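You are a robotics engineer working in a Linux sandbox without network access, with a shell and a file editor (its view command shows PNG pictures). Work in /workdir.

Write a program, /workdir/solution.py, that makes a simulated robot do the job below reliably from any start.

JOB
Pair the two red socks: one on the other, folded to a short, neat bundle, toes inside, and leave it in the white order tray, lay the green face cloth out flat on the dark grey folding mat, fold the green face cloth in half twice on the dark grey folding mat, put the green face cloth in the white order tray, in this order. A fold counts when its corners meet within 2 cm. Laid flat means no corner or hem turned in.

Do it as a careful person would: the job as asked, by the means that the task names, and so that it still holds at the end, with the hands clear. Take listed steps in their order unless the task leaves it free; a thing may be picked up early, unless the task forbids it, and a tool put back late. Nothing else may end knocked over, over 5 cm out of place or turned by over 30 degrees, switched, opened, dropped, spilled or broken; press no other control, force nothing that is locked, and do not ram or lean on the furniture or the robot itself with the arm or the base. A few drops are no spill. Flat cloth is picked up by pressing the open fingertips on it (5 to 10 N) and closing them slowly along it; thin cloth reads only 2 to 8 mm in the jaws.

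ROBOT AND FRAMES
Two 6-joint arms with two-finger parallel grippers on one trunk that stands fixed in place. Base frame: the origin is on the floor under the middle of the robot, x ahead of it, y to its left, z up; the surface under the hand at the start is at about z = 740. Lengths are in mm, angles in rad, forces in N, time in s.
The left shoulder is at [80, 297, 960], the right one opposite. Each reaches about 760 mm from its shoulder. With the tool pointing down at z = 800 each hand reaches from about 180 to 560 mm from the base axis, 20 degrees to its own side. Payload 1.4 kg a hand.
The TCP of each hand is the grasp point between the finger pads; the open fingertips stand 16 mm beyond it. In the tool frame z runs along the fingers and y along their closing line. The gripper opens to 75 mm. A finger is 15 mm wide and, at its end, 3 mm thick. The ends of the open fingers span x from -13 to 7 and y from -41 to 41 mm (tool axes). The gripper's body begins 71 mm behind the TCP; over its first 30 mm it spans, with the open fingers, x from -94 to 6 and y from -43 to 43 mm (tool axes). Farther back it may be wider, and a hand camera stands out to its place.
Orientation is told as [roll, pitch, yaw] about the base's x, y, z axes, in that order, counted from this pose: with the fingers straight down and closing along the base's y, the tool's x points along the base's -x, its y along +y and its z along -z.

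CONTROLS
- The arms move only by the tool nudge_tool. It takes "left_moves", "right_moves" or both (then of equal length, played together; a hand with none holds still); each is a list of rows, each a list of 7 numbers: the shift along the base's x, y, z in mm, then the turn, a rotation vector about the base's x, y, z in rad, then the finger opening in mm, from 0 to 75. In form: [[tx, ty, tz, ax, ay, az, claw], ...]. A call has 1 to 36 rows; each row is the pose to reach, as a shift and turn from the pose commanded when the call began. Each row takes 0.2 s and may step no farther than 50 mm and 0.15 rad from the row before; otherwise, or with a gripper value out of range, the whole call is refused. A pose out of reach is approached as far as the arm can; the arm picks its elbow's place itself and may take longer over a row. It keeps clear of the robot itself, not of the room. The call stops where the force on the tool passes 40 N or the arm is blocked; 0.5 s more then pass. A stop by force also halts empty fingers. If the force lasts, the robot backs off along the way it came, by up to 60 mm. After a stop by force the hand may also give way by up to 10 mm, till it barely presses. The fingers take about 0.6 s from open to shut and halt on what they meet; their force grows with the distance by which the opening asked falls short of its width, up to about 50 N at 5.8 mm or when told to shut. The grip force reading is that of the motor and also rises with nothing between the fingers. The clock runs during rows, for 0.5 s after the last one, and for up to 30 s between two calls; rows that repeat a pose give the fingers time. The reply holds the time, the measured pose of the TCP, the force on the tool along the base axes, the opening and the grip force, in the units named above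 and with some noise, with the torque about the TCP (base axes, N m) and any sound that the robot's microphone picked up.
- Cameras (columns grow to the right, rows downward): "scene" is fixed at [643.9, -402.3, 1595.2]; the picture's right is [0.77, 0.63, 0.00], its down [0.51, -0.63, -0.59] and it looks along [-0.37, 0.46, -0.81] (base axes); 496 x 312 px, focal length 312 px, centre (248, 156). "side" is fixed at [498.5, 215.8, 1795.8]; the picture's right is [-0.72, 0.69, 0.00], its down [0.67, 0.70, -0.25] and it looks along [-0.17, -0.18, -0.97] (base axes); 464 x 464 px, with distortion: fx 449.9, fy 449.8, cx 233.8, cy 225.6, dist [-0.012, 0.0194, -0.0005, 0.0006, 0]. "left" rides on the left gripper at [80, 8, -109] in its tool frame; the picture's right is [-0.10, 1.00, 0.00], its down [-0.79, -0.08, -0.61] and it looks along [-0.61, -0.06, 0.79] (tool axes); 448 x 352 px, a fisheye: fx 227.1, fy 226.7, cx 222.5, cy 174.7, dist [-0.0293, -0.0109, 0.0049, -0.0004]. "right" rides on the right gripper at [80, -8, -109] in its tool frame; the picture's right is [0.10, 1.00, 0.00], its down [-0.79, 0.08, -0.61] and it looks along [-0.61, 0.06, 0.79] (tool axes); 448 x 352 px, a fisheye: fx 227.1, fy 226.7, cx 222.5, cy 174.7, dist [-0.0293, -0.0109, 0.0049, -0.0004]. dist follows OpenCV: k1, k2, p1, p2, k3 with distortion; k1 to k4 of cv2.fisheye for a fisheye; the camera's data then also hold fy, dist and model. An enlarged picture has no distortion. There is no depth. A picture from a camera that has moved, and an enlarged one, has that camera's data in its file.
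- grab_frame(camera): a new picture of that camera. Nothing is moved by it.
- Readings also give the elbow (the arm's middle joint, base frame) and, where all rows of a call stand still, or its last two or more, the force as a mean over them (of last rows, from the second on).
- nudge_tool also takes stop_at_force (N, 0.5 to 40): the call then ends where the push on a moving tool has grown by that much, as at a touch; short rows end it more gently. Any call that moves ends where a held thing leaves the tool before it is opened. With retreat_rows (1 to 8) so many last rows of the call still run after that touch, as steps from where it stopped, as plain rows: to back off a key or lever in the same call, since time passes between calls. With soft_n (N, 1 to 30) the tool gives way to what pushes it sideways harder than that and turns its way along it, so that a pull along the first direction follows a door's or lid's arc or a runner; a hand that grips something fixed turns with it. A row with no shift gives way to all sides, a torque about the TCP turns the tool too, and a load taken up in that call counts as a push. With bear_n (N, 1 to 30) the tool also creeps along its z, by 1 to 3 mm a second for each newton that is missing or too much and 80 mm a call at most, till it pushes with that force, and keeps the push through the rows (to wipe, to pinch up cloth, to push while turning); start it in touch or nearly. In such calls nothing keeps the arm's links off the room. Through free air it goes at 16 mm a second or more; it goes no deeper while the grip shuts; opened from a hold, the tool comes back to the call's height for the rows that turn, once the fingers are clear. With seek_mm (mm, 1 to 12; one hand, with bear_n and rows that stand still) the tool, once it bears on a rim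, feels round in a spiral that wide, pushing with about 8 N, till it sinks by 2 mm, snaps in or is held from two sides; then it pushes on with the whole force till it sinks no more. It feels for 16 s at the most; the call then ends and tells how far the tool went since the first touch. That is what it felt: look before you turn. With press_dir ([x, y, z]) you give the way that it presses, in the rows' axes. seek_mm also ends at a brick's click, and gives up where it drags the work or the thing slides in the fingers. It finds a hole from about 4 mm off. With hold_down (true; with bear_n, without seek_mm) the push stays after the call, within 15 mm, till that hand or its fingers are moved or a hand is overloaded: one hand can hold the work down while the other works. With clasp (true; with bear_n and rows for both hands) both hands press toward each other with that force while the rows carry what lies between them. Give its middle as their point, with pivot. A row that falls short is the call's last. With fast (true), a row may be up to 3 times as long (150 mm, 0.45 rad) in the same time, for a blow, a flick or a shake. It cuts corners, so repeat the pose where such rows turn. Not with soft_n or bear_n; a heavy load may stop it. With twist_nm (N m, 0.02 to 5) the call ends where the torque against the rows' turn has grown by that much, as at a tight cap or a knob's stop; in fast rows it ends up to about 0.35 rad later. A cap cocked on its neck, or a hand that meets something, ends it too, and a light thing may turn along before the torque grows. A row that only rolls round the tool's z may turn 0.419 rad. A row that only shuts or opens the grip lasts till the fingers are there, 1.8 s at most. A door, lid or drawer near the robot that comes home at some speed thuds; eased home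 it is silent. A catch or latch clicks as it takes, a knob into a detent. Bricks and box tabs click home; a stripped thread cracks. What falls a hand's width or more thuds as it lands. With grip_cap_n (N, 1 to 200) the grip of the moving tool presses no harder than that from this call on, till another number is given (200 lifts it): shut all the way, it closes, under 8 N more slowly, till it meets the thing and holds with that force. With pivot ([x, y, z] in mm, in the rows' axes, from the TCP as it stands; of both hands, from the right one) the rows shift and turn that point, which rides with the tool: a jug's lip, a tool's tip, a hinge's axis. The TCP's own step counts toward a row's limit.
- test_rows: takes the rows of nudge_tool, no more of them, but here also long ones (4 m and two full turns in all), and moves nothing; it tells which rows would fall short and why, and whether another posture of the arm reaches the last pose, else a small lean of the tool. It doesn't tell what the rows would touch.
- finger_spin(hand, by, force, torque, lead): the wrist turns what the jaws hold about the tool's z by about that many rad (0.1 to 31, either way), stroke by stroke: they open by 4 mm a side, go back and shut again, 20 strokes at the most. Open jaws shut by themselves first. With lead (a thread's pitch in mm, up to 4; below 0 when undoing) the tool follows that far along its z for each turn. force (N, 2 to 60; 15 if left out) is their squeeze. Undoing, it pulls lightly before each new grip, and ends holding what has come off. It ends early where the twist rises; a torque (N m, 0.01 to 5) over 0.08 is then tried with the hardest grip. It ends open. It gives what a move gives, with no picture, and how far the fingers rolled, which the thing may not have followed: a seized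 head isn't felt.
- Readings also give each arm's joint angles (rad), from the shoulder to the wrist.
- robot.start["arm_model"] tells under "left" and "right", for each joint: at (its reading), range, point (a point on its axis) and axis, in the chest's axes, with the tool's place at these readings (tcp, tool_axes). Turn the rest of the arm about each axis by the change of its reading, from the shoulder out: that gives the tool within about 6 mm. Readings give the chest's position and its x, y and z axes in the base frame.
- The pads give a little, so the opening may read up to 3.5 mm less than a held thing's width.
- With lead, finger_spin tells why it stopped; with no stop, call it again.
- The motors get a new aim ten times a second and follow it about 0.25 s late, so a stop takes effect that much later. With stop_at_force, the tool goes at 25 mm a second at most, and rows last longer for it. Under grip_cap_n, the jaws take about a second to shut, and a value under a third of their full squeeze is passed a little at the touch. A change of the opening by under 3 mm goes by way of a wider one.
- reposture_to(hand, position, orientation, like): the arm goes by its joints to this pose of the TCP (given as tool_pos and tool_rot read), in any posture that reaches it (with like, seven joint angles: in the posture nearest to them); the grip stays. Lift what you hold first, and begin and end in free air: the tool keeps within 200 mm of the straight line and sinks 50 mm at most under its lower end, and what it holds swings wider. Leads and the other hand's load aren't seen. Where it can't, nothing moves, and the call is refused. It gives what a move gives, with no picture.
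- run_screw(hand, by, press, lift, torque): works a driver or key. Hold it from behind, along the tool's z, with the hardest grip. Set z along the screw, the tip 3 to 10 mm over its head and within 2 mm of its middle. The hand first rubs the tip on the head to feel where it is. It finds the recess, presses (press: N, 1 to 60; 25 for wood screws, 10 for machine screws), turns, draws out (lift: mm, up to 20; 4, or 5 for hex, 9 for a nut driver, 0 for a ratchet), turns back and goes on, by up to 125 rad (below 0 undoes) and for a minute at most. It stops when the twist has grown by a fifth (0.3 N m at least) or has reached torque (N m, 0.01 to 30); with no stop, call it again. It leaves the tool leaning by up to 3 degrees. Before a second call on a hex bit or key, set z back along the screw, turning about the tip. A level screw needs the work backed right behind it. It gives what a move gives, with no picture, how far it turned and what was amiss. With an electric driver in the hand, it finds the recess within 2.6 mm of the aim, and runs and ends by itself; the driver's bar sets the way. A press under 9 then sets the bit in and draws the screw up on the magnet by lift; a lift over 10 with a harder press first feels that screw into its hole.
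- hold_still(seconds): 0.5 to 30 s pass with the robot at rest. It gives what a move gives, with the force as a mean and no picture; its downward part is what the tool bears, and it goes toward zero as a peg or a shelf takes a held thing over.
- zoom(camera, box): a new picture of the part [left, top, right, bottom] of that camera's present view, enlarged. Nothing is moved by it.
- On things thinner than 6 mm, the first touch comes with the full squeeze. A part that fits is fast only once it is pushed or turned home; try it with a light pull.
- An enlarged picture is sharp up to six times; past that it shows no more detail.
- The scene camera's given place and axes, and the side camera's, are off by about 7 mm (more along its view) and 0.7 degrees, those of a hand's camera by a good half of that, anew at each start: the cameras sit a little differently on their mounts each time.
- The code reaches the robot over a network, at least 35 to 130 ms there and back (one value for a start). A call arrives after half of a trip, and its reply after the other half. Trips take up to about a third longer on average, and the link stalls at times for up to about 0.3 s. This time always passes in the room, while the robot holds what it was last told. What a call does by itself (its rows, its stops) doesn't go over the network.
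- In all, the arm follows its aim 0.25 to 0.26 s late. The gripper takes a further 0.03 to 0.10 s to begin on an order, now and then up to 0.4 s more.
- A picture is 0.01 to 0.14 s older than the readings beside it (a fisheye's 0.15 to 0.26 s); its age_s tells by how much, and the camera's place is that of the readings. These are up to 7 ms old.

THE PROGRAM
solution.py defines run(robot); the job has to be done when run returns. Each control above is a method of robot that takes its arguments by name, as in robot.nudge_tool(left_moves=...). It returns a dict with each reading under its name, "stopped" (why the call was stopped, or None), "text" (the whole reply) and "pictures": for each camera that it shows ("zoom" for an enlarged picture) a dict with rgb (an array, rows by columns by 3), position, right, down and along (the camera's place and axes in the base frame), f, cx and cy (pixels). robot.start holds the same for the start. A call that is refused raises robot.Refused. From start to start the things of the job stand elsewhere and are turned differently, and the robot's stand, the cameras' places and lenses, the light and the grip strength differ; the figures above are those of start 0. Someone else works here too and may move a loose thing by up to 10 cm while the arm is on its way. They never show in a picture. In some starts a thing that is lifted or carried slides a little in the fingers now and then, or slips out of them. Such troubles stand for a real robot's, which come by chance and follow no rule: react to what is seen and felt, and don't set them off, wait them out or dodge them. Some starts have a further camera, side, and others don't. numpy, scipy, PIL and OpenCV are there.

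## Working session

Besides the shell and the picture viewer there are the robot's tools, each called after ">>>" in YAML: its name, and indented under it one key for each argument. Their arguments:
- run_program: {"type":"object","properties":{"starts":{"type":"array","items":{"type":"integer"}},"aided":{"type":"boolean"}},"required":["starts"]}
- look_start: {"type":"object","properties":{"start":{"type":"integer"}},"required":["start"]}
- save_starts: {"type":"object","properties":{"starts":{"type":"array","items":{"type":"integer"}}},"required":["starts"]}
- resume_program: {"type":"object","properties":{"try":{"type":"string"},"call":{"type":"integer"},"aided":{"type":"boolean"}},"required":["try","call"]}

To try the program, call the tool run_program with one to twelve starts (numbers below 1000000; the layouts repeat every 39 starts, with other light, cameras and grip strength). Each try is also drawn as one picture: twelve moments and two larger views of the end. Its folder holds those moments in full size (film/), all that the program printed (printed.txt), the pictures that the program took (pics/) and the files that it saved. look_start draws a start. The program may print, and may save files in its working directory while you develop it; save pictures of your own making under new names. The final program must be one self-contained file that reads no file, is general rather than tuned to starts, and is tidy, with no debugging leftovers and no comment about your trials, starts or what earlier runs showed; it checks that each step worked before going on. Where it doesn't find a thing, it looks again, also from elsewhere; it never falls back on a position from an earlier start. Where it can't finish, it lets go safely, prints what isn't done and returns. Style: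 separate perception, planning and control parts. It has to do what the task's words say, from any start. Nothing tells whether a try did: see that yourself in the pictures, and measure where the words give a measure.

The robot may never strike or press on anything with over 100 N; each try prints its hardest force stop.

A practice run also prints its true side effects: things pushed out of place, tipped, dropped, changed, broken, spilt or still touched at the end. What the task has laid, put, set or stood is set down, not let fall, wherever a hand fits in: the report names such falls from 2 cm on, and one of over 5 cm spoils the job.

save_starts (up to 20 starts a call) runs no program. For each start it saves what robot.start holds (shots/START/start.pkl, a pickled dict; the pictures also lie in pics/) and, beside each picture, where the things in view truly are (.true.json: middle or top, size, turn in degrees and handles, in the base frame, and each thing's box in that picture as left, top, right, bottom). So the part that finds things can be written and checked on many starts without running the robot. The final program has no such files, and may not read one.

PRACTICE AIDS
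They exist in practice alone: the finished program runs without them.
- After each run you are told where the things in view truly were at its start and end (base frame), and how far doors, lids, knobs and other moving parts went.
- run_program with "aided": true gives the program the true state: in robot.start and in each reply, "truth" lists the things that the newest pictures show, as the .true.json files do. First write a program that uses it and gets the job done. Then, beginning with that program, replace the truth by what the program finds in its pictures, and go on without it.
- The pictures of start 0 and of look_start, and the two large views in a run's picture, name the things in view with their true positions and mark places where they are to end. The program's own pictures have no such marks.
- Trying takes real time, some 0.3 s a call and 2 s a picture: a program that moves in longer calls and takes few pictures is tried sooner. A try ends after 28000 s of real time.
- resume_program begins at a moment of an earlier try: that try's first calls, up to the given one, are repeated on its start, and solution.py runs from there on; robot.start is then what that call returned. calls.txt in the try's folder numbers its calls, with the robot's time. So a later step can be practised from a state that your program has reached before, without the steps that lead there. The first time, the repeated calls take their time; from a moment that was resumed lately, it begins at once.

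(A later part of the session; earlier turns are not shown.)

```bash
cd /workdir; cat src/p4_plan.py
```

```text
# ======================================================================================
# Planning: where the hands can go
# ======================================================================================

YAWS = np.radians(np.arange(-180, 180, 5.0))
LEANS = np.arange(-0.21, 0.71, 0.07)

LEVEL = np.zeros(3)
ANY_YAW = np.zeros(len(YAWS))

Grip = namedtuple("Grip", "p yaw lean tilt")                            # a pose of the fingertips
Wish = namedtuple("Wish", "p yaws tilt", defaults=(ANY_YAW, LEVEL))     # a point to touch, with a cost for each yaw
Plan = namedtuple("Plan", "cost first last")                            # each hand's Grip for taking and setting down
NO_PLAN = Plan(np.inf, None, None)


def cheapest(plans):
    return min(plans, key=lambda plan: plan.cost, default=NO_PLAN)


def tip_pose(grip):
    return Pose(np.asarray(grip.p, float), turn(grip.tilt) @ tool_axes(grip.yaw, grip.lean))


def tilted(way, angle):
    """The turn that tips the top of a hand toward the way."""
    return level(left_of(way)) * angle


def closing_along(way, weight):
    """A cost for each yaw that favours a closing line along the way."""
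    return weight * wrap(YAWS + np.pi / 2 - heading(way), np.pi) ** 2


class Space:
    """Finds poses that the arms reach, clear of the robot, of each other, of the bench and of the tray."""

    def __init__(self, chains):
        self.chains = chains
        self.tray = None

    def _off_robot(self, balls):
        """Distance from the beam that carries the arms and from the shoulders on it."""
        x, y, z = np.moveaxis(balls[..., :10, :], -1, 0)
        beam = length(np.maximum(np.stack([x - 168, np.abs(y) - 470, z - 935], -1), 0))
        shoulder = length(np.stack([x - 60, np.abs(y) - 300, z - 960], -1)) - 80
        return (np.minimum(beam, shoulder) - Kinematics.RADII[:10]).min(-1)

    def _off_bench(self, balls):
        balls, radii = balls[..., 1:9, :], Kinematics.RADII[1:9]
        floor = MAT_Z if self.tray is None else MAT_Z + TRAY_HEIGHT * (self.tray.margin(balls) > -radii - 10)
        return (balls[..., 2] - radii - floor).min(-1)

    def eased(self, hand, tool):
        """The pose itself or, where the arm cannot take it, one close by."""
        chain = self.chains[hand]
        inward = unit((chain.base - tool.p) * [1, 1, 0])
        roll = chain.solve(tool)[2]
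        tool = Pose(tool.p, tool.R @ turn(UP * (np.clip(roll, 0.1 - chain.most_roll, chain.most_roll - 0.1) - roll)))
        tilts = turn(np.multiply.outer(np.arange(0, 1.3, 0.02), np.cross(UP, inward))) @ tool.R
        points = tool.p + (tool.R - tilts) @ TIP
        for pull in range(0, 200, 5):
            _, slack, roll = chain.solve(Pose(points + pull * inward, tilts))
            fits = (slack > 0.06) & (np.abs(roll) < chain.most_roll - 0.02)
            if fits.any():
                tool = Pose(points[fits.argmax()] + pull * inward, tilts[fits.argmax()])
                break
        for _ in range(20):
            lack = -self._off_robot(chain.balls(tool))
            if lack < 1:
                break
            tool = Pose(tool.p + [lack, 0, 0], tool.R)
        return tool

    def costs(self, hand, wish):
        """The cost of meeting the wish, for each yaw and lean; infinite where it cannot be done."""
        chain, (point, R) = self.chains[hand], tip_pose(Grip(wish.p, *np.meshgrid(YAWS, LEANS, indexing="ij"), wish.tilt))
        tool = tool_at(Pose(point, R))
        slack = np.minimum(*(chain.solve(Pose(tool.p + lift * UP, R))[1] for lift in (-12, 25)))
        slack = np.minimum(slack, chain.most_roll - 0.15 - np.abs(chain.solve(tool)[2]))
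        balls = chain.balls(tool)
        room = np.minimum(self._off_robot(balls), self._off_bench(balls) - 14)
        if self.tray is not None:
            fingers = point + np.multiply.outer([-24, 24], R[..., 1])
            room = np.minimum(room, np.abs(self.tray.margin(fingers)).min(0) - 10)
            room = np.minimum(room, np.abs(self.tray.margin(point)) - 22)
        cost = (LEANS - 0.1) ** 2 + 0.3 * np.exp(-np.maximum(slack, 0) / 0.12) + 0.3 * np.exp(-np.maximum(room, 0) / 12)
        return np.where((slack > 0.09) & (room > 0), cost + wish.yaws[:, None], np.inf)

    def hold(self, wishes):
        """The best Grips that meet each hand's wish, and their cost."""
        options = {}
        for hand, wish in wishes.items():
            cost = self.costs(hand, wish)
            best = np.argsort(cost, axis=None)[:120 if len(wishes) > 1 else 1]
            yaws, leans = np.unravel_index(best, cost.shape)
            options[hand] = (cost[yaws, leans], Grip(wish.p, YAWS[yaws], LEANS[leans], wish.tilt))
        total = next(iter(options.values()))[0]
        if len(wishes) > 1:
            left, right = (self.chains[hand].balls(tool_at(tip_pose(options[hand][1]))) for hand in wishes)
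            apart = np.array([(length(one[:, None, None] - right) - Kinematics.RADII[:, None, None]
                               - Kinematics.RADII).min((0, 2)) for one in left])
            total = np.add.outer(*(cost for cost, _ in options.values()))
            total = np.where(apart > 0, total + 0.6 * np.exp(-np.maximum(apart, 0) / 15), np.inf)
        chosen = np.unravel_index(total.argmin(), total.shape)
        return {hand: grip._replace(yaw=grip.yaw[k], lean=grip.lean[k])
                for (hand, (_, grip)), k in zip(options.items(), chosen)}, total.min()

    def carry(self, picks, places, twist=0.0, stiffness=3.0):
        """A Plan for taking something as the picks wish and setting it down, turned by twist, as the places do."""
        wrung = stiffness * (YAWS - YAWS[:, None] - twist) ** 2
        first, cost = self.hold({hand: wish._replace(yaws=wish.yaws + (self.costs(hand, places[hand]).min(1) + wrung).min(1))
                                 for hand, wish in picks.items()})
        if np.isinf(cost):
            return NO_PLAN
        last, more = self.hold({hand: wish._replace(yaws=wish.yaws + stiffness * (YAWS - first[hand].yaw - twist) ** 2)
                                for hand, wish in places.items()})
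        return Plan(cost + more, first, last)


# ======================================================================================
# Planning: taking fabric by an edge
# ======================================================================================

Edge = namedtuple("Edge", "p out")      # a point on a fabric's edge, and the way that leads off the fabric there

# One finger stands depth inside the edge and the other margin outside it, the hand tipped outward by tilt.
# The edge is carried over an arch that is sag lower than the fabric allows, and let go at height, tipped by back.
Style = namedtuple("Style", "depth margin tilt sag height back")
LAYING = Style(24, 9, 0.08, 0, 755, 0.4)
FIRST_FOLD = Style(24, 9, 0.1, 12, 756, 0.3)
SECOND_FOLD = Style(22, 12, 0.15, 20, 762, 0.55)
PACKET = Style(26, 12, 0.2, 0, 760, 0.45)
STACKING = Style(20, 9, 0.1, 0, 760, 0.3)
TOE_FOLD = Style(30, 12, 0.15, 8, 768, 0.3)
CUFF_FOLD = Style(32, 12, 0.15, 4, 780, 0.4)
BUNDLE = Style(38, 12, 0.15, 0, 764, 0.3)
OPT = {}

EdgePlan = namedtuple("EdgePlan", "cost first last style edges goals")


def plan_edges(space, style, edges, goals, twist=None, stiffness=3.0):
    """How each hand takes its edge and brings it to its goal."""
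    picks = {hand: Wish(at_height(p - style.depth * out, MAT_Z), closing_along(out, 2.0), tilted(out, style.tilt))
             for hand, (p, out) in edges.items()}
    places = {hand: Wish(at_height(p - style.depth * out, style.height), closing_along(out, 0.5), tilted(out, style.back))
              for hand, (p, out) in goals.items()}
    if twist is None:
        twist = np.mean([wrap(heading(goals[hand].out) - heading(edges[hand].out), np.pi) for hand in edges])
    return EdgePlan(*space.carry(picks, places, twist, stiffness), style, edges, goals)


def plan_one_hand(space, style, edge, goal):
    """The best way for either hand to bring the edge to the goal; it is tipped less where it must be."""
    return cheapest(plan._replace(cost=plan.cost + 2 * (1 - share)) for hand, share in product(HANDS, (1, 0.5, 0))
                    for plan in [plan_edges(space, style._replace(back=share * style.back), {hand: edge}, {hand: goal})])


def arch(first, last, top, count=8):
    """Poses along a pointed arch from one grip to another."""
    poses = []
    for angle in np.linspace(0, np.pi, count + 1)[1:]:
        share = (1 - np.cos(angle)) / 2
        rise = top * (np.sin(angle) + 1 - abs(np.cos(angle))) / 2
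        p, *attitude = (a + share * (b - a) for a, b in zip(first, last))
        poses.append(tip_pose(Grip(p + rise * UP, *attitude)))
    return poses


# ======================================================================================
# Planning: the socks
# ======================================================================================

def sock_ends(sock):
    return Edge(sock.toe, -sock.at(0)[1]), Edge(sock.cuff, sock.at(sock.size)[1])


def sock_holds(sock):
    if OPT["stack"] == "ends":
        return sock_ends(sock)
    edges = []
    for share in (0.2, 0.86):
        p, way = sock.at(share * sock.size)
        out = -left_of(way) * np.sign(left_of(way) @ sock.bulge)
        edges.append(Edge(p + out * sock.width / 2, out))
    return edges if OPT["stack"] == "side" else (edges[0], sock_ends(sock)[1])


def plan_stack(space, socks):
    """Both hands take one sock at its ends and lay it on the other. Returns the plan and the lower sock."""
    plans = []
    for (upper, lower), hands in product(permutations(socks), permutations(HANDS)):
        twist = wrap(heading(lower.cuff - lower.toe) - heading(upper.cuff - upper.toe))
        edges, goals = ({hand: dict(zip(hands, sock_holds(sock)))[hand] for hand in HANDS} for sock in (upper, lower))
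        if abs(twist) < 1.6 and goals["left"].p[1] - goals["right"].p[1] > 100:
            plan = plan_edges(space, STACKING, edges, goals, twist)
            awkward = abs(lower.heel[0] - 450) / 60 + max(0, space.tray.margin(lower.points).max() + 20) / 10
            plans.append((plan._replace(cost=plan.cost + awkward), lower))
    return min(plans, key=lambda option: option[0].cost, default=(NO_PLAN, None))


def plan_toe_fold(space, pair):
    """The toes are laid on the heels."""
    crease, onward = (pair.at(pair.size - share * SOCK_LENGTH)[0] for share in (0.71, 0.4))
    way = unit(onward - crease)
    return plan_one_hand(space, TOE_FOLD, sock_ends(pair)[0], Edge(crease + (length(pair.toe - crease) - 14) * way, way))


def plan_cuff_fold(space, pair):
    """The cuffs are laid over the toes, right up to the first fold."""
    way = unit(pair.toe - pair.at(0.45 * pair.size)[0])
    return plan_one_hand(space, CUFF_FOLD, sock_ends(pair)[1], Edge(pair.toe - 5 * way, way))


def plan_draw_out(space, end, is_toe, others, mat):
    """One hand takes a sock by an end and lays it out across a free part of the mat."""
    plans = []
    for hand, x in product(HANDS, np.arange(-120, 121, 60)):
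        place = mat.centre + [x, -110 if is_toe else 110]
        lane = np.linspace(place, mat.centre + [x, 150 if is_toe else -150], 8)
        crowded = max(0, 90 - cKDTree(others).query(lane)[0].min()) if len(others) else 0
        plan = space.carry({hand: Wish(at_height(end.p - 28 * end.out, MAT_Z), closing_along(left_of(end.out), 0.2))},
                           {hand: Wish(at_height(place, MAT_Z + 8))}, stiffness=0.05)
        plans.append(plan._replace(cost=plan.cost + crowded / 10))
    return cheapest(plans)


def plan_bundle(space, bundle, cuffward):
    """A hand takes all layers of the bundle under the cuffs' ends and lays it as far back in the tray as it reaches."""
    out = -cuffward if OPT["bundle"] == "end" else left_of(cuffward) * -np.sign(left_of(cuffward)[0])
    tray, edge, best = space.tray, Edge(bundle.rim(out), out), NO_PLAN
    for back in range(95, -61, -15):
        if best.cost > (95 - back) / 30 + 0.5:
            for way in (-tray.axes[0], -tray.axes[1], tray.axes[1]):
                goal = Edge(tray.centre + back * tray.axes[0] + length(edge.p - bundle.centre) * way, way)
                plan = plan_edges(space, BUNDLE, {"left": edge}, {"left": goal}, wrap(heading(way) - heading(out)))
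                best = cheapest([best, plan._replace(cost=plan.cost + (95 - back) / 30 - 0.2 * way @ out)])
    return best


# ======================================================================================
# Planning: the face cloth
# ======================================================================================

def cloth_place(mat, tray):
    """The square on the mat, within reach and clear of the tray, where the cloth is to lie."""
    def badness(square):
        rim = np.concatenate([np.linspace(a, b, 12) for a, b in zip(square.corners, np.roll(square.corners, 1, 0))])
        return (3 * max(0, 14 - mat.margin(rim).min()) + 2 * max(0, 32 + tray.margin(rim).max())
                + 0.3 * abs(square.x - 420) + 0.2 * abs(square.y - mat.y))

    return min((Rect(*(mat.centre + shift), mat.yaw, CLOTH_SIDE, CLOTH_SIDE)
                for shift in product(range(-60, 61, 4), range(-100, 21, 4))), key=badness)


def plan_drag(space, heap, place, chance):
    """One hand takes the heap by a corner and draws it across the middle of its place."""
    plans = []
    for corner, hand in product(find_corners(heap.outline), HANDS):
        way = unit(place.centre - heap.centre + 30 * corner.inward)
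        plan = space.carry({hand: Wish(at_height(corner.p + 18 * corner.inward, MAT_Z))},
                           {hand: Wish(at_height(place.centre + 95 * way, MAT_Z + 10))}, stiffness=0.1)
        lead = (corner.p - heap.centre) @ (place.centre - heap.centre) / 28000
        plans.append(plan._replace(cost=plan.cost - 0.3 * corner.score - lead + chance.normal(0, 0.1)))
    return cheapest(plans)


def hem_at(corner, out):
    """The point close to a corner on that one of its two hems which faces most the given way."""
    normal, along = max(permutations([turned(-corner.inward, sign * np.pi / 4) for sign in (-1, 1)]),
                        key=lambda hems: hems[0] @ out)
    return Edge(corner.p - 16 * along, normal)


def plan_lift(space, heap, place, chance):
    """Two grips, best at neighbouring corners, by which the cloth is hung up and laid on its place."""
    pairs = []
    for left, right in permutations(find_corners(heap.outline), 2):
        line = left.p - right.p
        span, aside = length(line) / CLOTH_SIDE, (heap.outline - left.p) @ left_of(unit(line))
        if 0.5 < span < 1.08 and line[1] > 60:
            cost = min(aside.max(), -aside.min()) / 60 - left.score - right.score - 0.7 * span
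            cost += 0.2 * (np.pi / 2 - heading(line)) ** 2 + max(0, 130 - line[1]) / 60 + chance.normal(0, 0.07)
            pairs.append((cost, left, right, -left_of(unit(line)) * np.sign(aside.max() + aside.min())))
    goals = {hand: Edge(place.centre + [-CLOTH_SIDE / 2, 123 * SIDE[hand]] @ place.axes, -place.axes[0]) for hand in HANDS}
    best = NO_PLAN
    for cost, left, right, out in sorted(pairs, key=lambda pair: pair[0])[:8]:
        if cost < best.cost:
            plan = plan_edges(space, LAYING, {"left": hem_at(left, out), "right": hem_at(right, out)}, goals,
                              np.pi / 2 - heading(left.p - right.p), 0.4)
            best = cheapest([best, plan._replace(cost=cost + 0.3 * plan.cost)])
    return best


def plan_second_fold(space, corners):
    """One hand takes the middle of a short side of the folded cloth and lays it on the other."""
    right, left = (corners[0] + corners[1]) / 2, (corners[2] + corners[3]) / 2
    return cheapest(plan_one_hand(space, SECOND_FOLD, Edge(a, unit(a - b)), Edge(b, unit(b - a)))
                    for a, b in permutations((left, right)))


def plan_first_fold(space, corners):
    """Both hands lay the far hem on the near one.

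    It lands a little to one side, since the inner layers creep the other way in the second fold.
    """
    near_right, far_right, far_left, near_left = corners
    second = plan_second_fold(space, [near_right, (near_right + far_right) / 2, (near_left + far_left) / 2, near_left])
    aside = 8 * next(iter(second.edges.values())).out if np.isfinite(second.cost) else 0
    across, out = unit(far_left + near_left - far_right - near_right), unit(far_left + far_right - near_left - near_right)
    edges = {"left": Edge(far_left - 16 * across, out), "right": Edge(far_right + 16 * across, out)}
    goals = {"left": Edge(near_left - 16 * across - aside, -out), "right": Edge(near_right + 16 * across - aside, -out)}
    return cheapest(plan_edges(space, FIRST_FOLD._replace(back=back), edges, goals) for back in (FIRST_FOLD.back,))


def plan_packet(space, corners):
    """A hand takes the folded cloth by its open hems and lays it in the near end of the tray."""
    tray, (near_right, far_right, far_left, near_left) = space.tray, corners
    edge = Edge((near_left + near_right) / 2, unit(near_left + near_right - far_left - far_right))
    goal = Edge(tray.centre + [20 - tray.long / 2, 0] @ tray.axes, -tray.axes[0])
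    return plan_one_hand(space, PACKET, edge, goal)
```

```bash
cd /workdir; cat src/p5_control.py
```

```text
# ======================================================================================
# Control
# ======================================================================================

STIFFNESS = np.array([70.0, 70.0, 70.0, 30.0, 30.0, 10.0]) * 1000      # of the joints, N mm / rad

Way = namedtuple("Way", "p R gap", defaults=(None, None, None))


def between(a, b, share):
    return Pose(a.p + share * (b.p - a.p), turn(share * turn_vector(b.R @ a.R.T)) @ a.R)


def rows_needed(a, b, step, twist):
    return max(length(b.p - a.p) / step, length(turn_vector(b.R @ a.R.T)) / twist, 0.1)


class Arm:
    """One arm: its readings, its commanded pose, and both as true poses of the fingertips."""

    def __init__(self, hand, start):
        self.hand = hand
        self.chain = Kinematics(start["arm_model"][hand], np.array(start["chest position"]))
        self.calibration = None
        self.update(start)
        self.command, self.gap, self.sunk = self.read, 75.0, np.zeros(6)

    def update(self, reply):
        rotation = Rotation.from_euler("xyz", reply[self.hand + "_tool_rot"]).as_matrix()
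        self.read = Pose(np.array(reply[self.hand + "_tool_pos"]), rotation @ tool_axes(0))
        self.jacobian = self.chain.jacobian(self.read)
        self.opening = reply[self.hand + "_finger_gap"]

    def _true_tip(self, tool):
        if self.calibration:
            tool = self.calibration.true_tool(self.hand, tool, self.chain.jacobian(tool))
        return Pose(tool.p + tool.R @ TIP, tool.R)

    @property
    def tip(self):
        """Where the fingertips are."""
        return self._true_tip(self.read)

    @property
    def aim(self):
        """Where the fingertips are told to be."""
        return self._true_tip(self.command)

    def command_for(self, tip):
        command = tool = tool_at(tip)
        for _ in range(2 if self.calibration else 0):
            shift, twist = self.calibration.tool_error(self.hand, self.chain.jacobian(command))
            command = Pose(tool.p - shift, twist.T @ tool.R)
        return command

    def give(self, force):
        """The shift and turn by which the command must lead the tool to push straight down so hard."""
        push = -force * UP
        return self.jacobian @ (self.jacobian.T @ np.r_[push, np.cross(self.read.R @ TIP, push)] / STIFFNESS)


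class Body:
    """Moves the hands and takes pictures, all in the calibrated frame."""

    def __init__(self, robot):
        self.robot = robot
        self.arms = {hand: Arm(hand, robot.start) for hand in HANDS}
        self.space = Space({hand: arm.chain for hand, arm in self.arms.items()})
        self.plain = {name: View(picture) for name, picture in robot.start["pictures"].items()}
        self.fixed = sorted(self.plain.keys() - HANDS, key=lambda name: self.plain[name].axes[2, 2])   # steepest first
        self.calibration = None

    def use(self, calibration):
        self.calibration = calibration
        for arm in self.arms.values():
            arm.calibration = calibration

    def _play(self, rows, **options):
        """Plays rows of (commanded pose, opening) for each hand."""
        for first in range(0, len(next(iter(rows.values()))), 36):
            moves = {}
            for hand in rows:
                start = self.arms[hand].command
                moves[hand + "_moves"] = [np.r_[pose.p - start.p, turn_vector(pose.R @ start.R.T), gap].tolist()
                                          for pose, gap in rows[hand][first:first + 36]]
            reply = self.robot.nudge_tool(**moves, **options)
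            problem = reply["stopped"] or next((key for key in reply if "out of reach" in key), None)
            for hand, arm in self.arms.items():
                arm.update(reply)
                if hand in rows:
                    arm.command, arm.gap = rows[hand][first:first + 36][-1]
                    if problem:
                        arm.command, arm.sunk = arm.read, np.zeros(6)
            if problem:
                raise Setback(problem)

    def move(self, ways, speed=220.0, rest=0):
        """Leads each hand through its list of Ways, in step with the other; what a Way omits is kept."""
        rows = {hand: [(self.arms[hand].command, self.arms[hand].gap)] for hand in ways}
        aims = {hand: self.arms[hand].aim for hand in ways}
        legs = list(zip(*ways.values()))
        for leg, leg_speed in zip(legs, np.broadcast_to(speed, len(legs))):
            spans = {}
            for hand, way in zip(ways, leg):
                aims[hand] = Pose(aims[hand].p if way.p is None else np.asarray(way.p, float),
                                  aims[hand].R if way.R is None else way.R)
                start, gap = rows[hand][-1]
                goal = self.space.eased(hand, self.arms[hand].command_for(aims[hand]))
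                spans[hand] = (start, goal, gap, gap if way.gap is None else way.gap)
            count = int(np.ceil(max(max(rows_needed(a, b, 0.2 * leg_speed, 0.13), abs(to - gap) / leg_speed * 5)
                                    for a, b, gap, to in spans.values())))
            for share in np.arange(1, count + 1) / count:
                poses = {hand: self.space.eased(hand, between(a, b, share)) for hand, (a, b, _, _) in spans.items()}
                pieces = int(np.ceil(max(rows_needed(rows[hand][-1][0], poses[hand], 49, 0.147) for hand in ways)))
                for hand, (_, _, gap, to) in spans.items():
                    last = rows[hand][-1][0]
                    rows[hand] += [(between(last, poses[hand], (k + 1) / pieces), gap + share * (to - gap))
                                   for k in range(pieces)]
        self._play({hand: r[1:] + r[-1:] * rest for hand, r in rows.items()})

    def shift(self, shifts, gap=None, **options):
        self.move({hand: [Way(self.arms[hand].aim.p + shift, None, gap)] for hand, shift in shifts.items()}, **options)

    def close_in(self, targets, speed=100.0):
        """Goes on by what the fingertips still lack of the targets, which makes up for the soft joints."""
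        self.shift({hand: target - self.arms[hand].tip.p for hand, target in targets.items()}, speed=speed)

    def press(self, force, hands, gap=None, rows=2, slides=None, **options):
        """Sets the downward push of the soft arms and leads the fingers to the gap."""
        plan = {}
        for hand in hands:
            arm = self.arms[hand]
            give = arm.give(force) - arm.sunk
            arm.sunk = arm.sunk + give
            plan[arm] = (give + np.r_[slides[hand] if slides else (0, 0), 0, 0, 0, 0], arm.gap if gap is None else gap)
            rows = max(rows, int(np.ceil(length(give[:3]) / 20)))
        self._play({arm.hand: [(Pose(arm.command.p + give[:3] * k / rows + UP * ((rows - k) % 2) * 1.5,
                                     turn(give[3:] * k / rows) @ arm.command.R), arm.gap + (to - arm.gap) * k / rows)
                               for k in range(1, rows + 1)] for arm, (give, to) in plan.items()}, **options)

    def wait(self, seconds):
        reply = self.robot.hold_still(seconds=seconds)
        for arm in self.arms.values():
            arm.update(reply)

    def _in_turn(self, ways, points, far_first):
        """Moves hands that work close to each other one after the other."""
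        if len(ways) == 1 or points["left"][1] - points["right"][1] > 200:
            self.move(ways, rest=2)
            return
        for hand in sorted(ways, key=lambda hand: points[hand][0], reverse=far_first):
            self.move({hand: ways[hand]}, rest=2)

    def hover(self, grips, gap, height=75.0):
        """Brings the open hands over their grips."""
        ways = {}
        for hand, grip in grips.items():
            p, tip = self.arms[hand].aim.p, tip_pose(grip)
            ways[hand] = [Way(at_height(p, max(p[2], 850))), Way(at_height(tip.p, 860), tip.R, gap),
                          Way(tip.p + height * UP, tip.R)]
        self._in_turn(ways, {hand: grip.p for hand, grip in grips.items()}, True)

    def touch(self, grips, force=6.0):
        """Presses the open fingertips on the fabric."""
        ends = {hand: grip.p + UP * (1 + self.arms[hand].gap / 2 * abs(tip_pose(grip).R[2, 1]))
                for hand, grip in grips.items()}
        self.move({hand: [Way(end + 21 * UP, tip_pose(grips[hand]).R)] for hand, end in ends.items()}, rest=1)
        self.close_in(ends)
        self.press(force, grips)

    def pinch(self, hands, slides=None, force=6.0):
        """Closes the pressed fingertips slowly along the fabric, then firms the grip and eases the push."""
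        self.press(force, hands, 0, 7, slides, grip_cap_n=200)
        self.press(0, hands, grip_cap_n=45)

    def holds(self, hand):
        return self.arms[hand].gap == 0 and self.arms[hand].opening > 1.2

    def check_hold(self, hands):
        if not all(self.holds(hand) for hand in hands):
            raise Setback("the fabric is not in the fingers")

    def park(self, hands=HANDS):
        """Swings the empty hands up and aside, out of the cameras' way; hands that block each other step apart."""
        for _ in range(5):
            places = {hand: self.arms[hand].aim.p for hand in hands}
            with suppress(Setback):
                self._in_turn({hand: [Way(at_height(p, max(p[2], 850))), Way([260, 500 * SIDE[hand], 940], tool_axes(0.0), 40)]
                               for hand, p in places.items()}, places, False)
                return
            for hand in hands:
                with suppress(Setback):
                    self.shift({hand: np.array([-15, 45 * SIDE[hand], 30])})

    def let_go(self):
        """Sets down on the mat whatever the hands hold, and parks them."""
        holding = [hand for hand in HANDS if self.holds(hand)]
        if len(holding) < len(HANDS):
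            empty = [hand for hand in HANDS if hand not in holding]
            with suppress(Setback):
                self.shift(dict.fromkeys(empty, 2 * UP), gap=40)
            self.park(empty)
        for _ in range(3 if holding else 0):
            with suppress(Setback):
                self.move({hand: self._way_down(hand) for hand in holding}, speed=150, rest=1)
                break
        if holding:
            with suppress(Setback):
                self.shift(dict.fromkeys(holding, 2 * UP), gap=45, speed=100)
            self.park(holding)

    def _way_down(self, hand):
        """The way to the nearest point well on the mat and off the tray; what hangs from the hand trails."""
        mat, p = self.calibration.mat, self.arms[hand].tip.p
        spots = Grid(mat.centre - 130, mat.centre + 130, 10.0).xy.reshape(-1, 2)
        spots = spots[self.space.tray.margin(spots) < -60]
        spot = spots[length(spots - p[:2] + [0.4 * (p[2] - MAT_Z), 0]).argmin()]
        over = max(p[2], 930) if self.space.tray.margin(p) > -20 else p[2]
        return [Way(at_height(p, over)), Way(at_height((p[:2] + spot) / 2, over)), Way(at_height(spot, min(p[2], MAT_Z + 20)))]

    def _true(self, camera, view):
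        if not self.calibration:
            return view
        arm = self.arms.get(camera)
        return self.calibration.true_view(camera, view, *((arm.read, arm.jacobian) if arm else ()))

    def raw_picture(self, camera):
        return View(self.robot.grab_frame(camera=camera)["pictures"][camera])

    def picture(self, camera):
        return self._true(camera, self.raw_picture(camera))

    def raw_close_up(self, camera, points):
        """An enlarged picture of a fixed camera that holds the points."""
        pixels = self._true(camera, self.plain[camera]).pixels(points)
        size = np.array(self.plain[camera].rgb.shape[1::-1])
        low, high = np.clip(pixels.min(0), 0, size - 20), np.clip(pixels.max(0), 20, size)
        box = np.r_[low, np.maximum(high, low + 20)].round().astype(int).tolist()
        return View(self.robot.zoom(camera=camera, box=box)["pictures"]["zoom"])

    def close_up(self, camera, points):
        return self._true(camera, self.raw_close_up(camera, points))
```

```bash
cd /workdir; cat src/p6_job.py; cat dev/trace_job.py; cat dev/sol_job.py; cat solution.py
```

```text
# ======================================================================================
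# Control: manoeuvres with fabric
# ======================================================================================

HANGING = 1060.0        # height of the fingertips at which the cloth or a sock hangs free


class Handling:
    """Carries out plans. Each manoeuvre begins and ends with parked hands, or raises a Setback."""

    def __init__(self, body, eyes):
        self.body, self.eyes = body, eyes

    def _take(self, sight, grips, gap, slides=None):
        """Pinches the fabric; returns how far from their planned points on it the fingers touched."""
        self.body.hover(grips, gap)
        grips = self.eyes.recheck(sight, grips)
        self.body.touch(grips)
        misses = {hand: (self.body.arms[hand].tip.p - grip.p)[:2] for hand, grip in grips.items()}
        self.body.pinch(grips, slides)
        return misses

    def _take_edges(self, sight, plan):
        """The inner finger stays on the fabric while the outer one scoops the edge up against it."""
        span = plan.style.depth + plan.style.margin
        outs = {hand: unit(tip_pose(grip).R[:2, 1]) for hand, grip in plan.first.items()}
        outs = {hand: out * np.sign(out @ plan.edges[hand].out) for hand, out in outs.items()}
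        grips = {hand: grip._replace(p=grip.p + level(outs[hand]) * span / 2) for hand, grip in plan.first.items()}
        return self._take(sight, grips, span, {hand: -out * (span / 2 + 8) for hand, out in outs.items()})

    def _leave_edges(self, plan, targets):
        """Sets the edges down, opens with the lower finger still and draws the fingers out along themselves."""
        body, ways = self.body, {}
        body.close_in(targets)
        for hand in targets:
            aim, out = body.arms[hand].aim, level(plan.goals[hand].out)
            p = aim.p + 3 * UP - 15 * aim.R[:, 1] * np.sign(aim.R[:, 1] @ out) * min(1, 2 * plan.style.back)
            ways[hand] = [Way(p, gap=30), Way(p + 10 * out - 15 * aim.R[:, 2]), Way(p + 10 * out - 50 * aim.R[:, 2])]
        body.move(ways, speed=[80, 150, 150])
        body.park(list(targets))

    def _leave_pleats(self, targets, gap):
        """Sets the fabric down and smooths the pleat out by opening the fingers on it."""
        self.body.close_in(targets)
        self.body.press(3, targets)
        self.body.press(3, targets, gap, 5)
        self.body.press(0, targets)
        self.body.park(list(targets))

    def fold(self, sight, plan):
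        body, targets, arches = self.body, {}, {}
        for hand, miss in self._take_edges(sight, plan).items():
            out, onward, last = plan.edges[hand].out, plan.goals[hand].out, plan.last[hand]
            targets[hand] = last.p + level((miss @ out) * onward - (miss @ left_of(out)) * left_of(onward))
            first = plan.first[hand]._replace(p=at_height(body.arms[hand].tip.p, MAT_Z))
            top = length(targets[hand] - first.p) / 2 - plan.style.sag
            arches[hand] = [Way(*pose) for pose in arch(first, last._replace(p=targets[hand] + 8 * UP), top)]
        body.move({hand: ways[:2] for hand, ways in arches.items()}, speed=120)
        body.check_hold(arches)
        body.move({hand: ways[2:] for hand, ways in arches.items()}, speed=[150] * 4 + [120] * 2, rest=1)
        self._leave_edges(plan, targets)

    def drag(self, sight, plan):
        """Draws the fabric along by one point; out of the tray it is lifted clear."""
        (hand, first), (last,) = *plan.first.items(), plan.last.values()
        body, way = self.body, unit(last.p - first.p)
        self._take(sight, plan.first, 40)
        body.shift({hand: 25 * UP}, speed=100, rest=1)
        body.check_hold([hand])
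        ways = [Way(first.p + 30 * way + 50 * UP), Way(last.p - 30 * way + 35 * UP, tip_pose(last).R)]
        if body.space.tray.margin(sight.points).max() > 0:
            ways = [Way(at_height(first.p, HANGING)), Way(at_height(last.p - 150 * way, HANGING), tip_pose(last).R)]
        body.move({hand: ways + [Way(last.p), Way(gap=40), Way(last.p + 12 * way + 45 * UP)]}, speed=[200, 200, 120, 200, 200])
        body.park([hand])

    def draw_out(self, sight, plan):
        """Hangs a sock up by one end and lays it down along a line across the mat."""
        (hand, first), (last,) = *plan.first.items(), plan.last.values()
        body, back = self.body, np.array([0, np.sign(self.body.calibration.mat.y - last.p[1]), 0])
        self._take(sight, plan.first, 40)
        body.shift({hand: 25 * UP}, speed=100, rest=1)
        body.check_hold([hand])
        body.move({hand: [Way(at_height(first.p, HANGING)), Way(at_height(last.p + 270 * back, HANGING), tip_pose(last).R),
                          Way(last.p + 20 * back + 20 * UP)]}, speed=[220, 200, 150], rest=1)
        self._leave_pleats({hand: last.p}, 40)

    def stack(self, sight, plan, bulge):
        """Lays a sock on the other. Its heel hangs down, so it touches first and trails toward the bulge."""
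        body, hang = self.body, ((sight.points - np.mean([grip.p[:2] for grip in plan.first.values()], 0)) @ bulge).max()
        misses = self._take_edges(sight, plan)
        targets = {hand: plan.last[hand].p + level(misses[hand]) for hand in HANDS}
        body.move({hand: [Way(grip.p + level(bulge) * 10 + 50 * UP)] for hand, grip in plan.first.items()}, speed=100, rest=1)
        body.check_hold(HANDS)
        body.move({hand: [Way(plan.first[hand].p + level(bulge) * 0.4 * hang + UP * (hang + 25))]
                   + [Way(targets[hand] + level(bulge) * aside * hang + UP * (up * hang + 6), tip_pose(plan.last[hand]).R)
                      for aside, up in ((0.9, 1.05), (0.8, 0.65), (0.3, 0.2), (0, 0))] for hand in HANDS},
                  speed=[150, 150, 100, 100, 100], rest=1)
        self._leave_edges(plan, targets)

    def lay_out(self, sight, plan):
        """Hangs the cloth up by two corners, pulls the hem between them straight and lays it down toward the robot."""
        body = self.body
        self._take_edges(sight, plan)
        body.shift(dict.fromkeys(HANDS, 25 * UP), speed=100, rest=1)
        body.check_hold(HANDS)
        middle, ahead = (plan.last["left"].p + plan.last["right"].p) / 2, -level(plan.goals["left"].out)

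        def half_span():
            return length(body.arms["left"].tip.p - body.arms["right"].tip.p) / 2

        def point(hand, forward, z):
            return at_height(middle + forward * ahead + SIDE[hand] * half * np.cross(UP, ahead), z)

        half = min(half_span(), 120) - 6
        raised = {hand: tip_pose(grip._replace(tilt=tilted(-ahead[:2], 0.6))).R for hand, grip in plan.last.items()}
        body.move({hand: [Way(plan.first[hand].p + 60 * UP), Way(point(hand, 250, HANGING), raised[hand])] for hand in HANDS})
        while half < 200:
            half += 12
            body.move({hand: [Way(point(hand, 250, HANGING))] for hand in HANDS}, speed=80, rest=1)
            if half - half_span() > 9:
                half = half_span() + 3
                break
        body.check_hold(HANDS)
        body.move({hand: [Way(point(hand, 380, HANGING - 20))] for hand in HANDS}, speed=150, rest=3)
        targets = {hand: point(hand, 0, plan.style.height) for hand in HANDS}
        body.move({hand: [Way(point(hand, 70, 775), tip_pose(plan.last[hand]).R), Way(targets[hand] + 4 * UP)] for hand in HANDS},
                  speed=[170, 100], rest=1)
        self._leave_edges(plan, targets)

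    def stow(self, sight, plan):
        """Lifts a folded thing by one side till it hangs, and lays it down the same way in the tray."""
        (hand, first), (last,) = *plan.first.items(), plan.last.values()
        body, inward, ahead = self.body, -level(plan.edges[hand].out), -level(plan.goals[hand].out)
        hang = ((level(sight.points) - first.p) @ inward).max()
        over = MAT_Z + TRAY_HEIGHT + hang + 35
        self._take_edges(sight, plan)
        body.move({hand: [Way(first.p + 8 * inward + 35 * UP)]}, speed=100, rest=1)
        body.check_hold([hand])
        body.move({hand: [Way(first.p + hang * (0.4 * inward + 0.8 * UP)), Way(at_height(first.p + 0.75 * hang * inward, over)),
                          Way(at_height(last.p + hang * ahead, over), tip_pose(last).R)]}, speed=130, rest=1)
        target = last.p + self.eyes.tray_shift()
        body.move({hand: [Way(at_height(target + hang * ahead, over))]
                   + [Way(target + hang * forward * ahead + (hang * up + 8) * UP) for forward, up in ((1, 0.9), (0.25, 0.17), (0, 0))]},
                  speed=110, rest=1)
        self._leave_edges(plan, {hand: target})


# ======================================================================================
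# The job
# ======================================================================================

class Job:
    """Each step looks at the bench, says whether its work is done and, if not, makes one move toward it."""

    def __init__(self, robot):
        self.body = Body(robot)
        self.space = self.body.space
        self.eyes = Eyes(self.body)
        self.handling = Handling(self.body, self.eyes)
        self.chance = np.random.default_rng(0)
        self.cuffward = None        # once the socks are paired, the way from their toes to their cuffs
        self.folds = None           # once the cloth has lain flat, the number of folds made in it

    @property
    def mat(self):
        return self.body.calibration.mat

    def prepare(self):
        self.body.park()
        self.eyes.calibrate()

    def keep_at(self, step, moves, failure):
        for _ in range(moves):
            try:
                self.eyes.tray()
                if step():
                    return
            except Setback:
                self.body.let_go()
        raise Unfinished(failure)

    def in_tray(self, sight):
        return np.percentile(self.space.tray.margin(sight.points), 1) > -4

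    def sock_step(self):
        sights = self.eyes.find(red_mask, "the socks", MAT_Z + 7)
        if len(sights) == 1 and self.cuffward is not None:
            sight = sights[0]
            if is_bundle(sight):
                return self.in_tray(sight) or self.carry_out(self.handling.stow, sight,
                                                             plan_bundle(self.space, sight, self.cuffward))
            pair = read_sock(sight, self.cuffward)
            if is_pair(sight, pair):
                toes_out = pair.size > 0.87 * SOCK_LENGTH
                self.cuffward = unit(pair.cuff - pair.toe if toes_out else pair.at(0.45 * pair.size)[0] - pair.toe)
                return self.carry_out(self.handling.fold, sight, (plan_toe_fold if toes_out else plan_cuff_fold)(self.space, pair))
        self.cuffward = None
        socks = [read_sock(sight) for sight in sights]
        if len(socks) == 2 and all(map(is_flat_sock, sights, socks)):
            plan, lower = plan_stack(self.space, socks)
            if np.isfinite(plan.cost):
                self.cuffward = unit(lower.cuff - lower.toe)
                return self.handling.stack(sights[socks[0] is lower], plan, lower.bulge)
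        return self.sort_socks(sights, socks)

    def sort_socks(self, sights, socks):
        """Lays out anew the sock that lies worst."""
        def neatness(k):
            return is_flat_sock(sights[k], socks[k]) + (socks[k].cuff[1] - socks[k].toe[1]) / 600 + self.chance.normal(0, 0.1)

        k = min(range(len(socks)), key=neatness)
        is_toe = self.chance.random() < 0.6
        end = Edge(socks[k].toe, -socks[k].at(0)[1]) if is_toe else Edge(socks[k].cuff, socks[k].at(socks[k].size)[1])
        others = np.concatenate([sight.points[::20] for sight in sights if len(sights) == 1 or sight is not sights[k]])
        return self.carry_out(self.handling.draw_out, sights[k], plan_draw_out(self.space, end, is_toe, others, self.mat))

    def cloth_step(self):
        sight = self.eyes.find(green_mask, "the face cloth", MAT_Z + 2 + 2.5 * (self.folds or 0))[0]
        corners, place = four_corners(sight.outline), cloth_place(self.mat, self.space.tray)
        on_mat = self.mat.margin(corners).min() > -5
        if is_folded(sight, corners, 0) and on_mat:
            self.folds = 0
            plan = plan_first_fold(self.space, corners)
            if np.isfinite(plan.cost):
                return self.handling.fold(sight, plan)
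        elif self.folds in (0, 1) and is_folded(sight, corners, 1):
            self.folds = 1
            plan = plan_second_fold(self.space, corners)
            if np.isfinite(plan.cost):
                return self.handling.fold(sight, plan)
        elif self.folds in (1, 2) and is_folded(sight, corners, 2):
            self.folds = 2
            return self.in_tray(sight) or self.carry_out(self.handling.stow, sight, plan_packet(self.space, corners))
        self.folds = None
        if length(sight.centre - place.centre) < 170 and (sight.area > 0.3 * CLOTH_SIDE ** 2 or self.chance.random() < 0.5):
            plan = plan_lift(self.space, sight, place, self.chance)
            if np.isfinite(plan.cost):
                return self.handling.lay_out(sight, plan)
        return self.carry_out(self.handling.drag, sight, plan_drag(self.space, sight, place, self.chance))

    @staticmethod
    def carry_out(manoeuvre, sight, plan):
        if np.isinf(plan.cost):
            raise Setback("there is no way to reach it")
        manoeuvre(sight, plan)


def run(robot):
    job = Job(robot)
    try:
        job.prepare()
        job.keep_at(job.sock_step, 20, "the socks are not paired and in the tray, and the face cloth is not done")
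        job.keep_at(job.cloth_step, 30, "the face cloth is not folded and in the tray")
    except Unfinished as reason:
        job.body.let_go()
        print("Not done:", reason)
    else:
        print("Done: the socks and the face cloth are folded and in the tray.")
"""runs the real Job with logging and pictures"""
import os,pickle,time,traceback
import work as W
from work import *
from hook import Spy,saveimg
def D(P): return f'{P.cost:.1f}'+('' if P.first is None else ''.join(f' {h[0]}{P.first[h].p[:2]}y{np.degrees(P.first[h].yaw):.0f}l{np.degrees(P.first[h].lean):.0f}>{P.last[h].p[:2]}y{np.degrees(P.last[h].yaw):.0f}' for h in P.first))
class Trace:
    def __init__(s,robot,side=True,cached=True,resume=False):
        spy=s.spy=Spy(robot)
        if resume: spy.start=pickle.load(open(f'/workdir/shots/{spy.number}/start.pkl','rb'))
        job=s.job=Job(spy); b=s.b=spy.body=job.body; s.k=0; s.cached=cached; s.story=[]; s.last=None; s.views=[]
        if not side: b.fixed=['scene']
        if resume:
            b.use(pickle.load(open(f'/workdir/dev/cal_{spy.number}.pkl','rb'))[0]); b.wait(0.5)
            for a in b.arms.values(): a.command=a.read; a.gap=a.opening if a.opening>20 else 0
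        find=job.eyes.find
        def traced_find(colour,name,z):
            S=find(colour,name,z); s.flush(); s.k+=1; t=''
            if colour is red_mask:
                for x in S:
                    r=Rect.around(x.outline); t+=f'[a{x.area/1000:.1f} {r.long:.0f}x{r.wide:.0f}'
                    try: t+=f' s{read_sock(x).size:.0f}]'
                    except Exception as e: t+=' ERR]'
            else:
                q=four_corners(S[0].outline); t=' '.join(f'{v:.0f}' for v in length(q-np.roll(q,-1,0)))+f' t{cKDTree(S[0].outline).query(q)[0].max():.0f} d{(S[0].shade()<-.08).sum()} m{job.mat.margin(q).min():.0f} y{np.degrees(wrap(heading(q[1]-q[0]),np.pi/2)):.0f}'
            spy.log(f'== LOOK {s.k} call {spy.n}',t,'at',S[0].centre,'tray',job.space.tray.centre)
            g=S[0].grid; lo,hi=g.low,g.xy[-1,-1]
            v=b.close_up('side',box_points(lo,hi,15)) if 'side' in b.plain else b.close_up('scene',box_points(lo,hi,15))
            g2=Grid(lo,hi,max(hi-lo)/400); s.last=[g2,np.ascontiguousarray(g2.warp(v,z)[...,::-1]),t,'end']
            if colour is green_mask or True: pickle.dump([(x.grid.low,x.top,np.packbits(x.mask),x.z) for x in S],open(f'look{s.k:02d}.pkl','wb'))
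            return S
        job.eyes.find=traced_find
        for name in('fold','drag','draw_out','stack','stow','lay_out'): s.wrap(name)
        drift0=W.drift
        def traced_drift(view,sight,point,*a,**k):
            r=drift0(view,sight,point,*a,**k); spy.log('drift',r[0],f'{r[1]:.3f}'); return r
        W.drift=traced_drift
        ts=job.eyes.tray_shift
        def traced_ts():
            d=ts(); spy.log('tray_shift',d)
            if s.snaps:
                p=b.arms['left'].tip.p; v=b.close_up('scene',np.array([p+[x,y,z] for x in(-90,90) for y in(-90,90) for z in(-140,10)])); saveimg(f's{s.k:02d}x_hang',v.rgb)
            return d
        job.eyes.tray_shift=traced_ts; s.snaps=True
        let=b.let_go
        def traced_let():
            import sys; e=sys.exc_info()[1]; spy.log('SETBACK',e); s.story.append('!'+str(e)[:14].replace('the fabric is ','')+str(e)[14:24]); let()
        b.let_go=traced_let
    def wrap(s,name):
        f=getattr(s.job.handling,name)
        def g(sight,plan,*a):
            tag=name if name!='fold' else {W.TOE_FOLD.height:'toe',W.CUFF_FOLD.height:'cuff',W.FIRST_FOLD.height:'f1',W.SECOND_FOLD.height:'f2'}.get(plan.style.height,'fold')
            s.spy.log('== DO',tag,D(plan)); s.story.append(tag)
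            if s.last:
                gr,im=s.last[:2]; s.last[3]=tag; I=lambda p:tuple(int(v) for v in gr.cells(p).round())
                for h in plan.first: cv2.circle(im,I(plan.first[h].p),4,(0,255,255),-1); cv2.circle(im,I(plan.last[h].p),4,(255,255,0),1)
            return f(sight,plan,*a)
        setattr(s.job.handling,name,g)
    def flush(s):
        if s.last:
            g,im,t,tag=s.last; cv2.putText(im,t,(3,im.shape[0]-6),0,.55,(255,255,255),1); cv2.imwrite(f's{s.k:02d}_{tag}.png',im); s.last=None
    def prepare(s):
        f=f'/workdir/dev/cal_{s.spy.number}.pkl'
        if s.cached and os.path.exists(f): s.b.use(pickle.load(open(f,'rb'))[0]); s.b.park()
        else:
            s.job.prepare(); pickle.dump((s.b.calibration,None),open(f,'wb'))
    def step(s,step,moves):
        try: s.job.keep_at(step,moves,'gave up'); s.story.append('OK'); ok=True
        except Unfinished as e: s.story.append(f'FAIL({e})'); ok=False
        except Exception: s.spy.log(traceback.format_exc()); s.story.append('CRASH'); ok=False
        s.flush(); return ok
    def end(s):
        s.spy.save(); t=f'{s.spy.clock:.0f}s '+' '.join(s.story); s.spy.log('STORY',t); print(t)
import sys; sys.path.insert(0,'/workdir/dev')
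from trace_job import *
def run(robot):
    n=Spy(robot).number
    T=Trace(robot,side=n%2==0); T.prepare()
    if T.step(T.job.sock_step,7): T.step(T.job.cloth_step,9)
    T.end()
import sys; sys.path.insert(0,'/workdir/dev')
from trace_job import *
V={0:('side','end'),4:('side','side'),11:('side','end'),8:('side','side'), 10:('ends','side'),2:('ends','end'),5:('ends','end'),1:('ends','side'), 7:('mix','end'),6:('mix','side'),12:('mix','end'),9:('mix','end')}
def run(robot):
    n=Spy(robot).number; OPT['stack'],OPT['bundle']=V[n]
    T=Trace(robot,side=n%2==0); T.prepare()
    def stop(*a): raise Unfinished('sort')
    T.job.sort_socks=stop
    T.step(T.job.sock_step,6)
    T.end()
```

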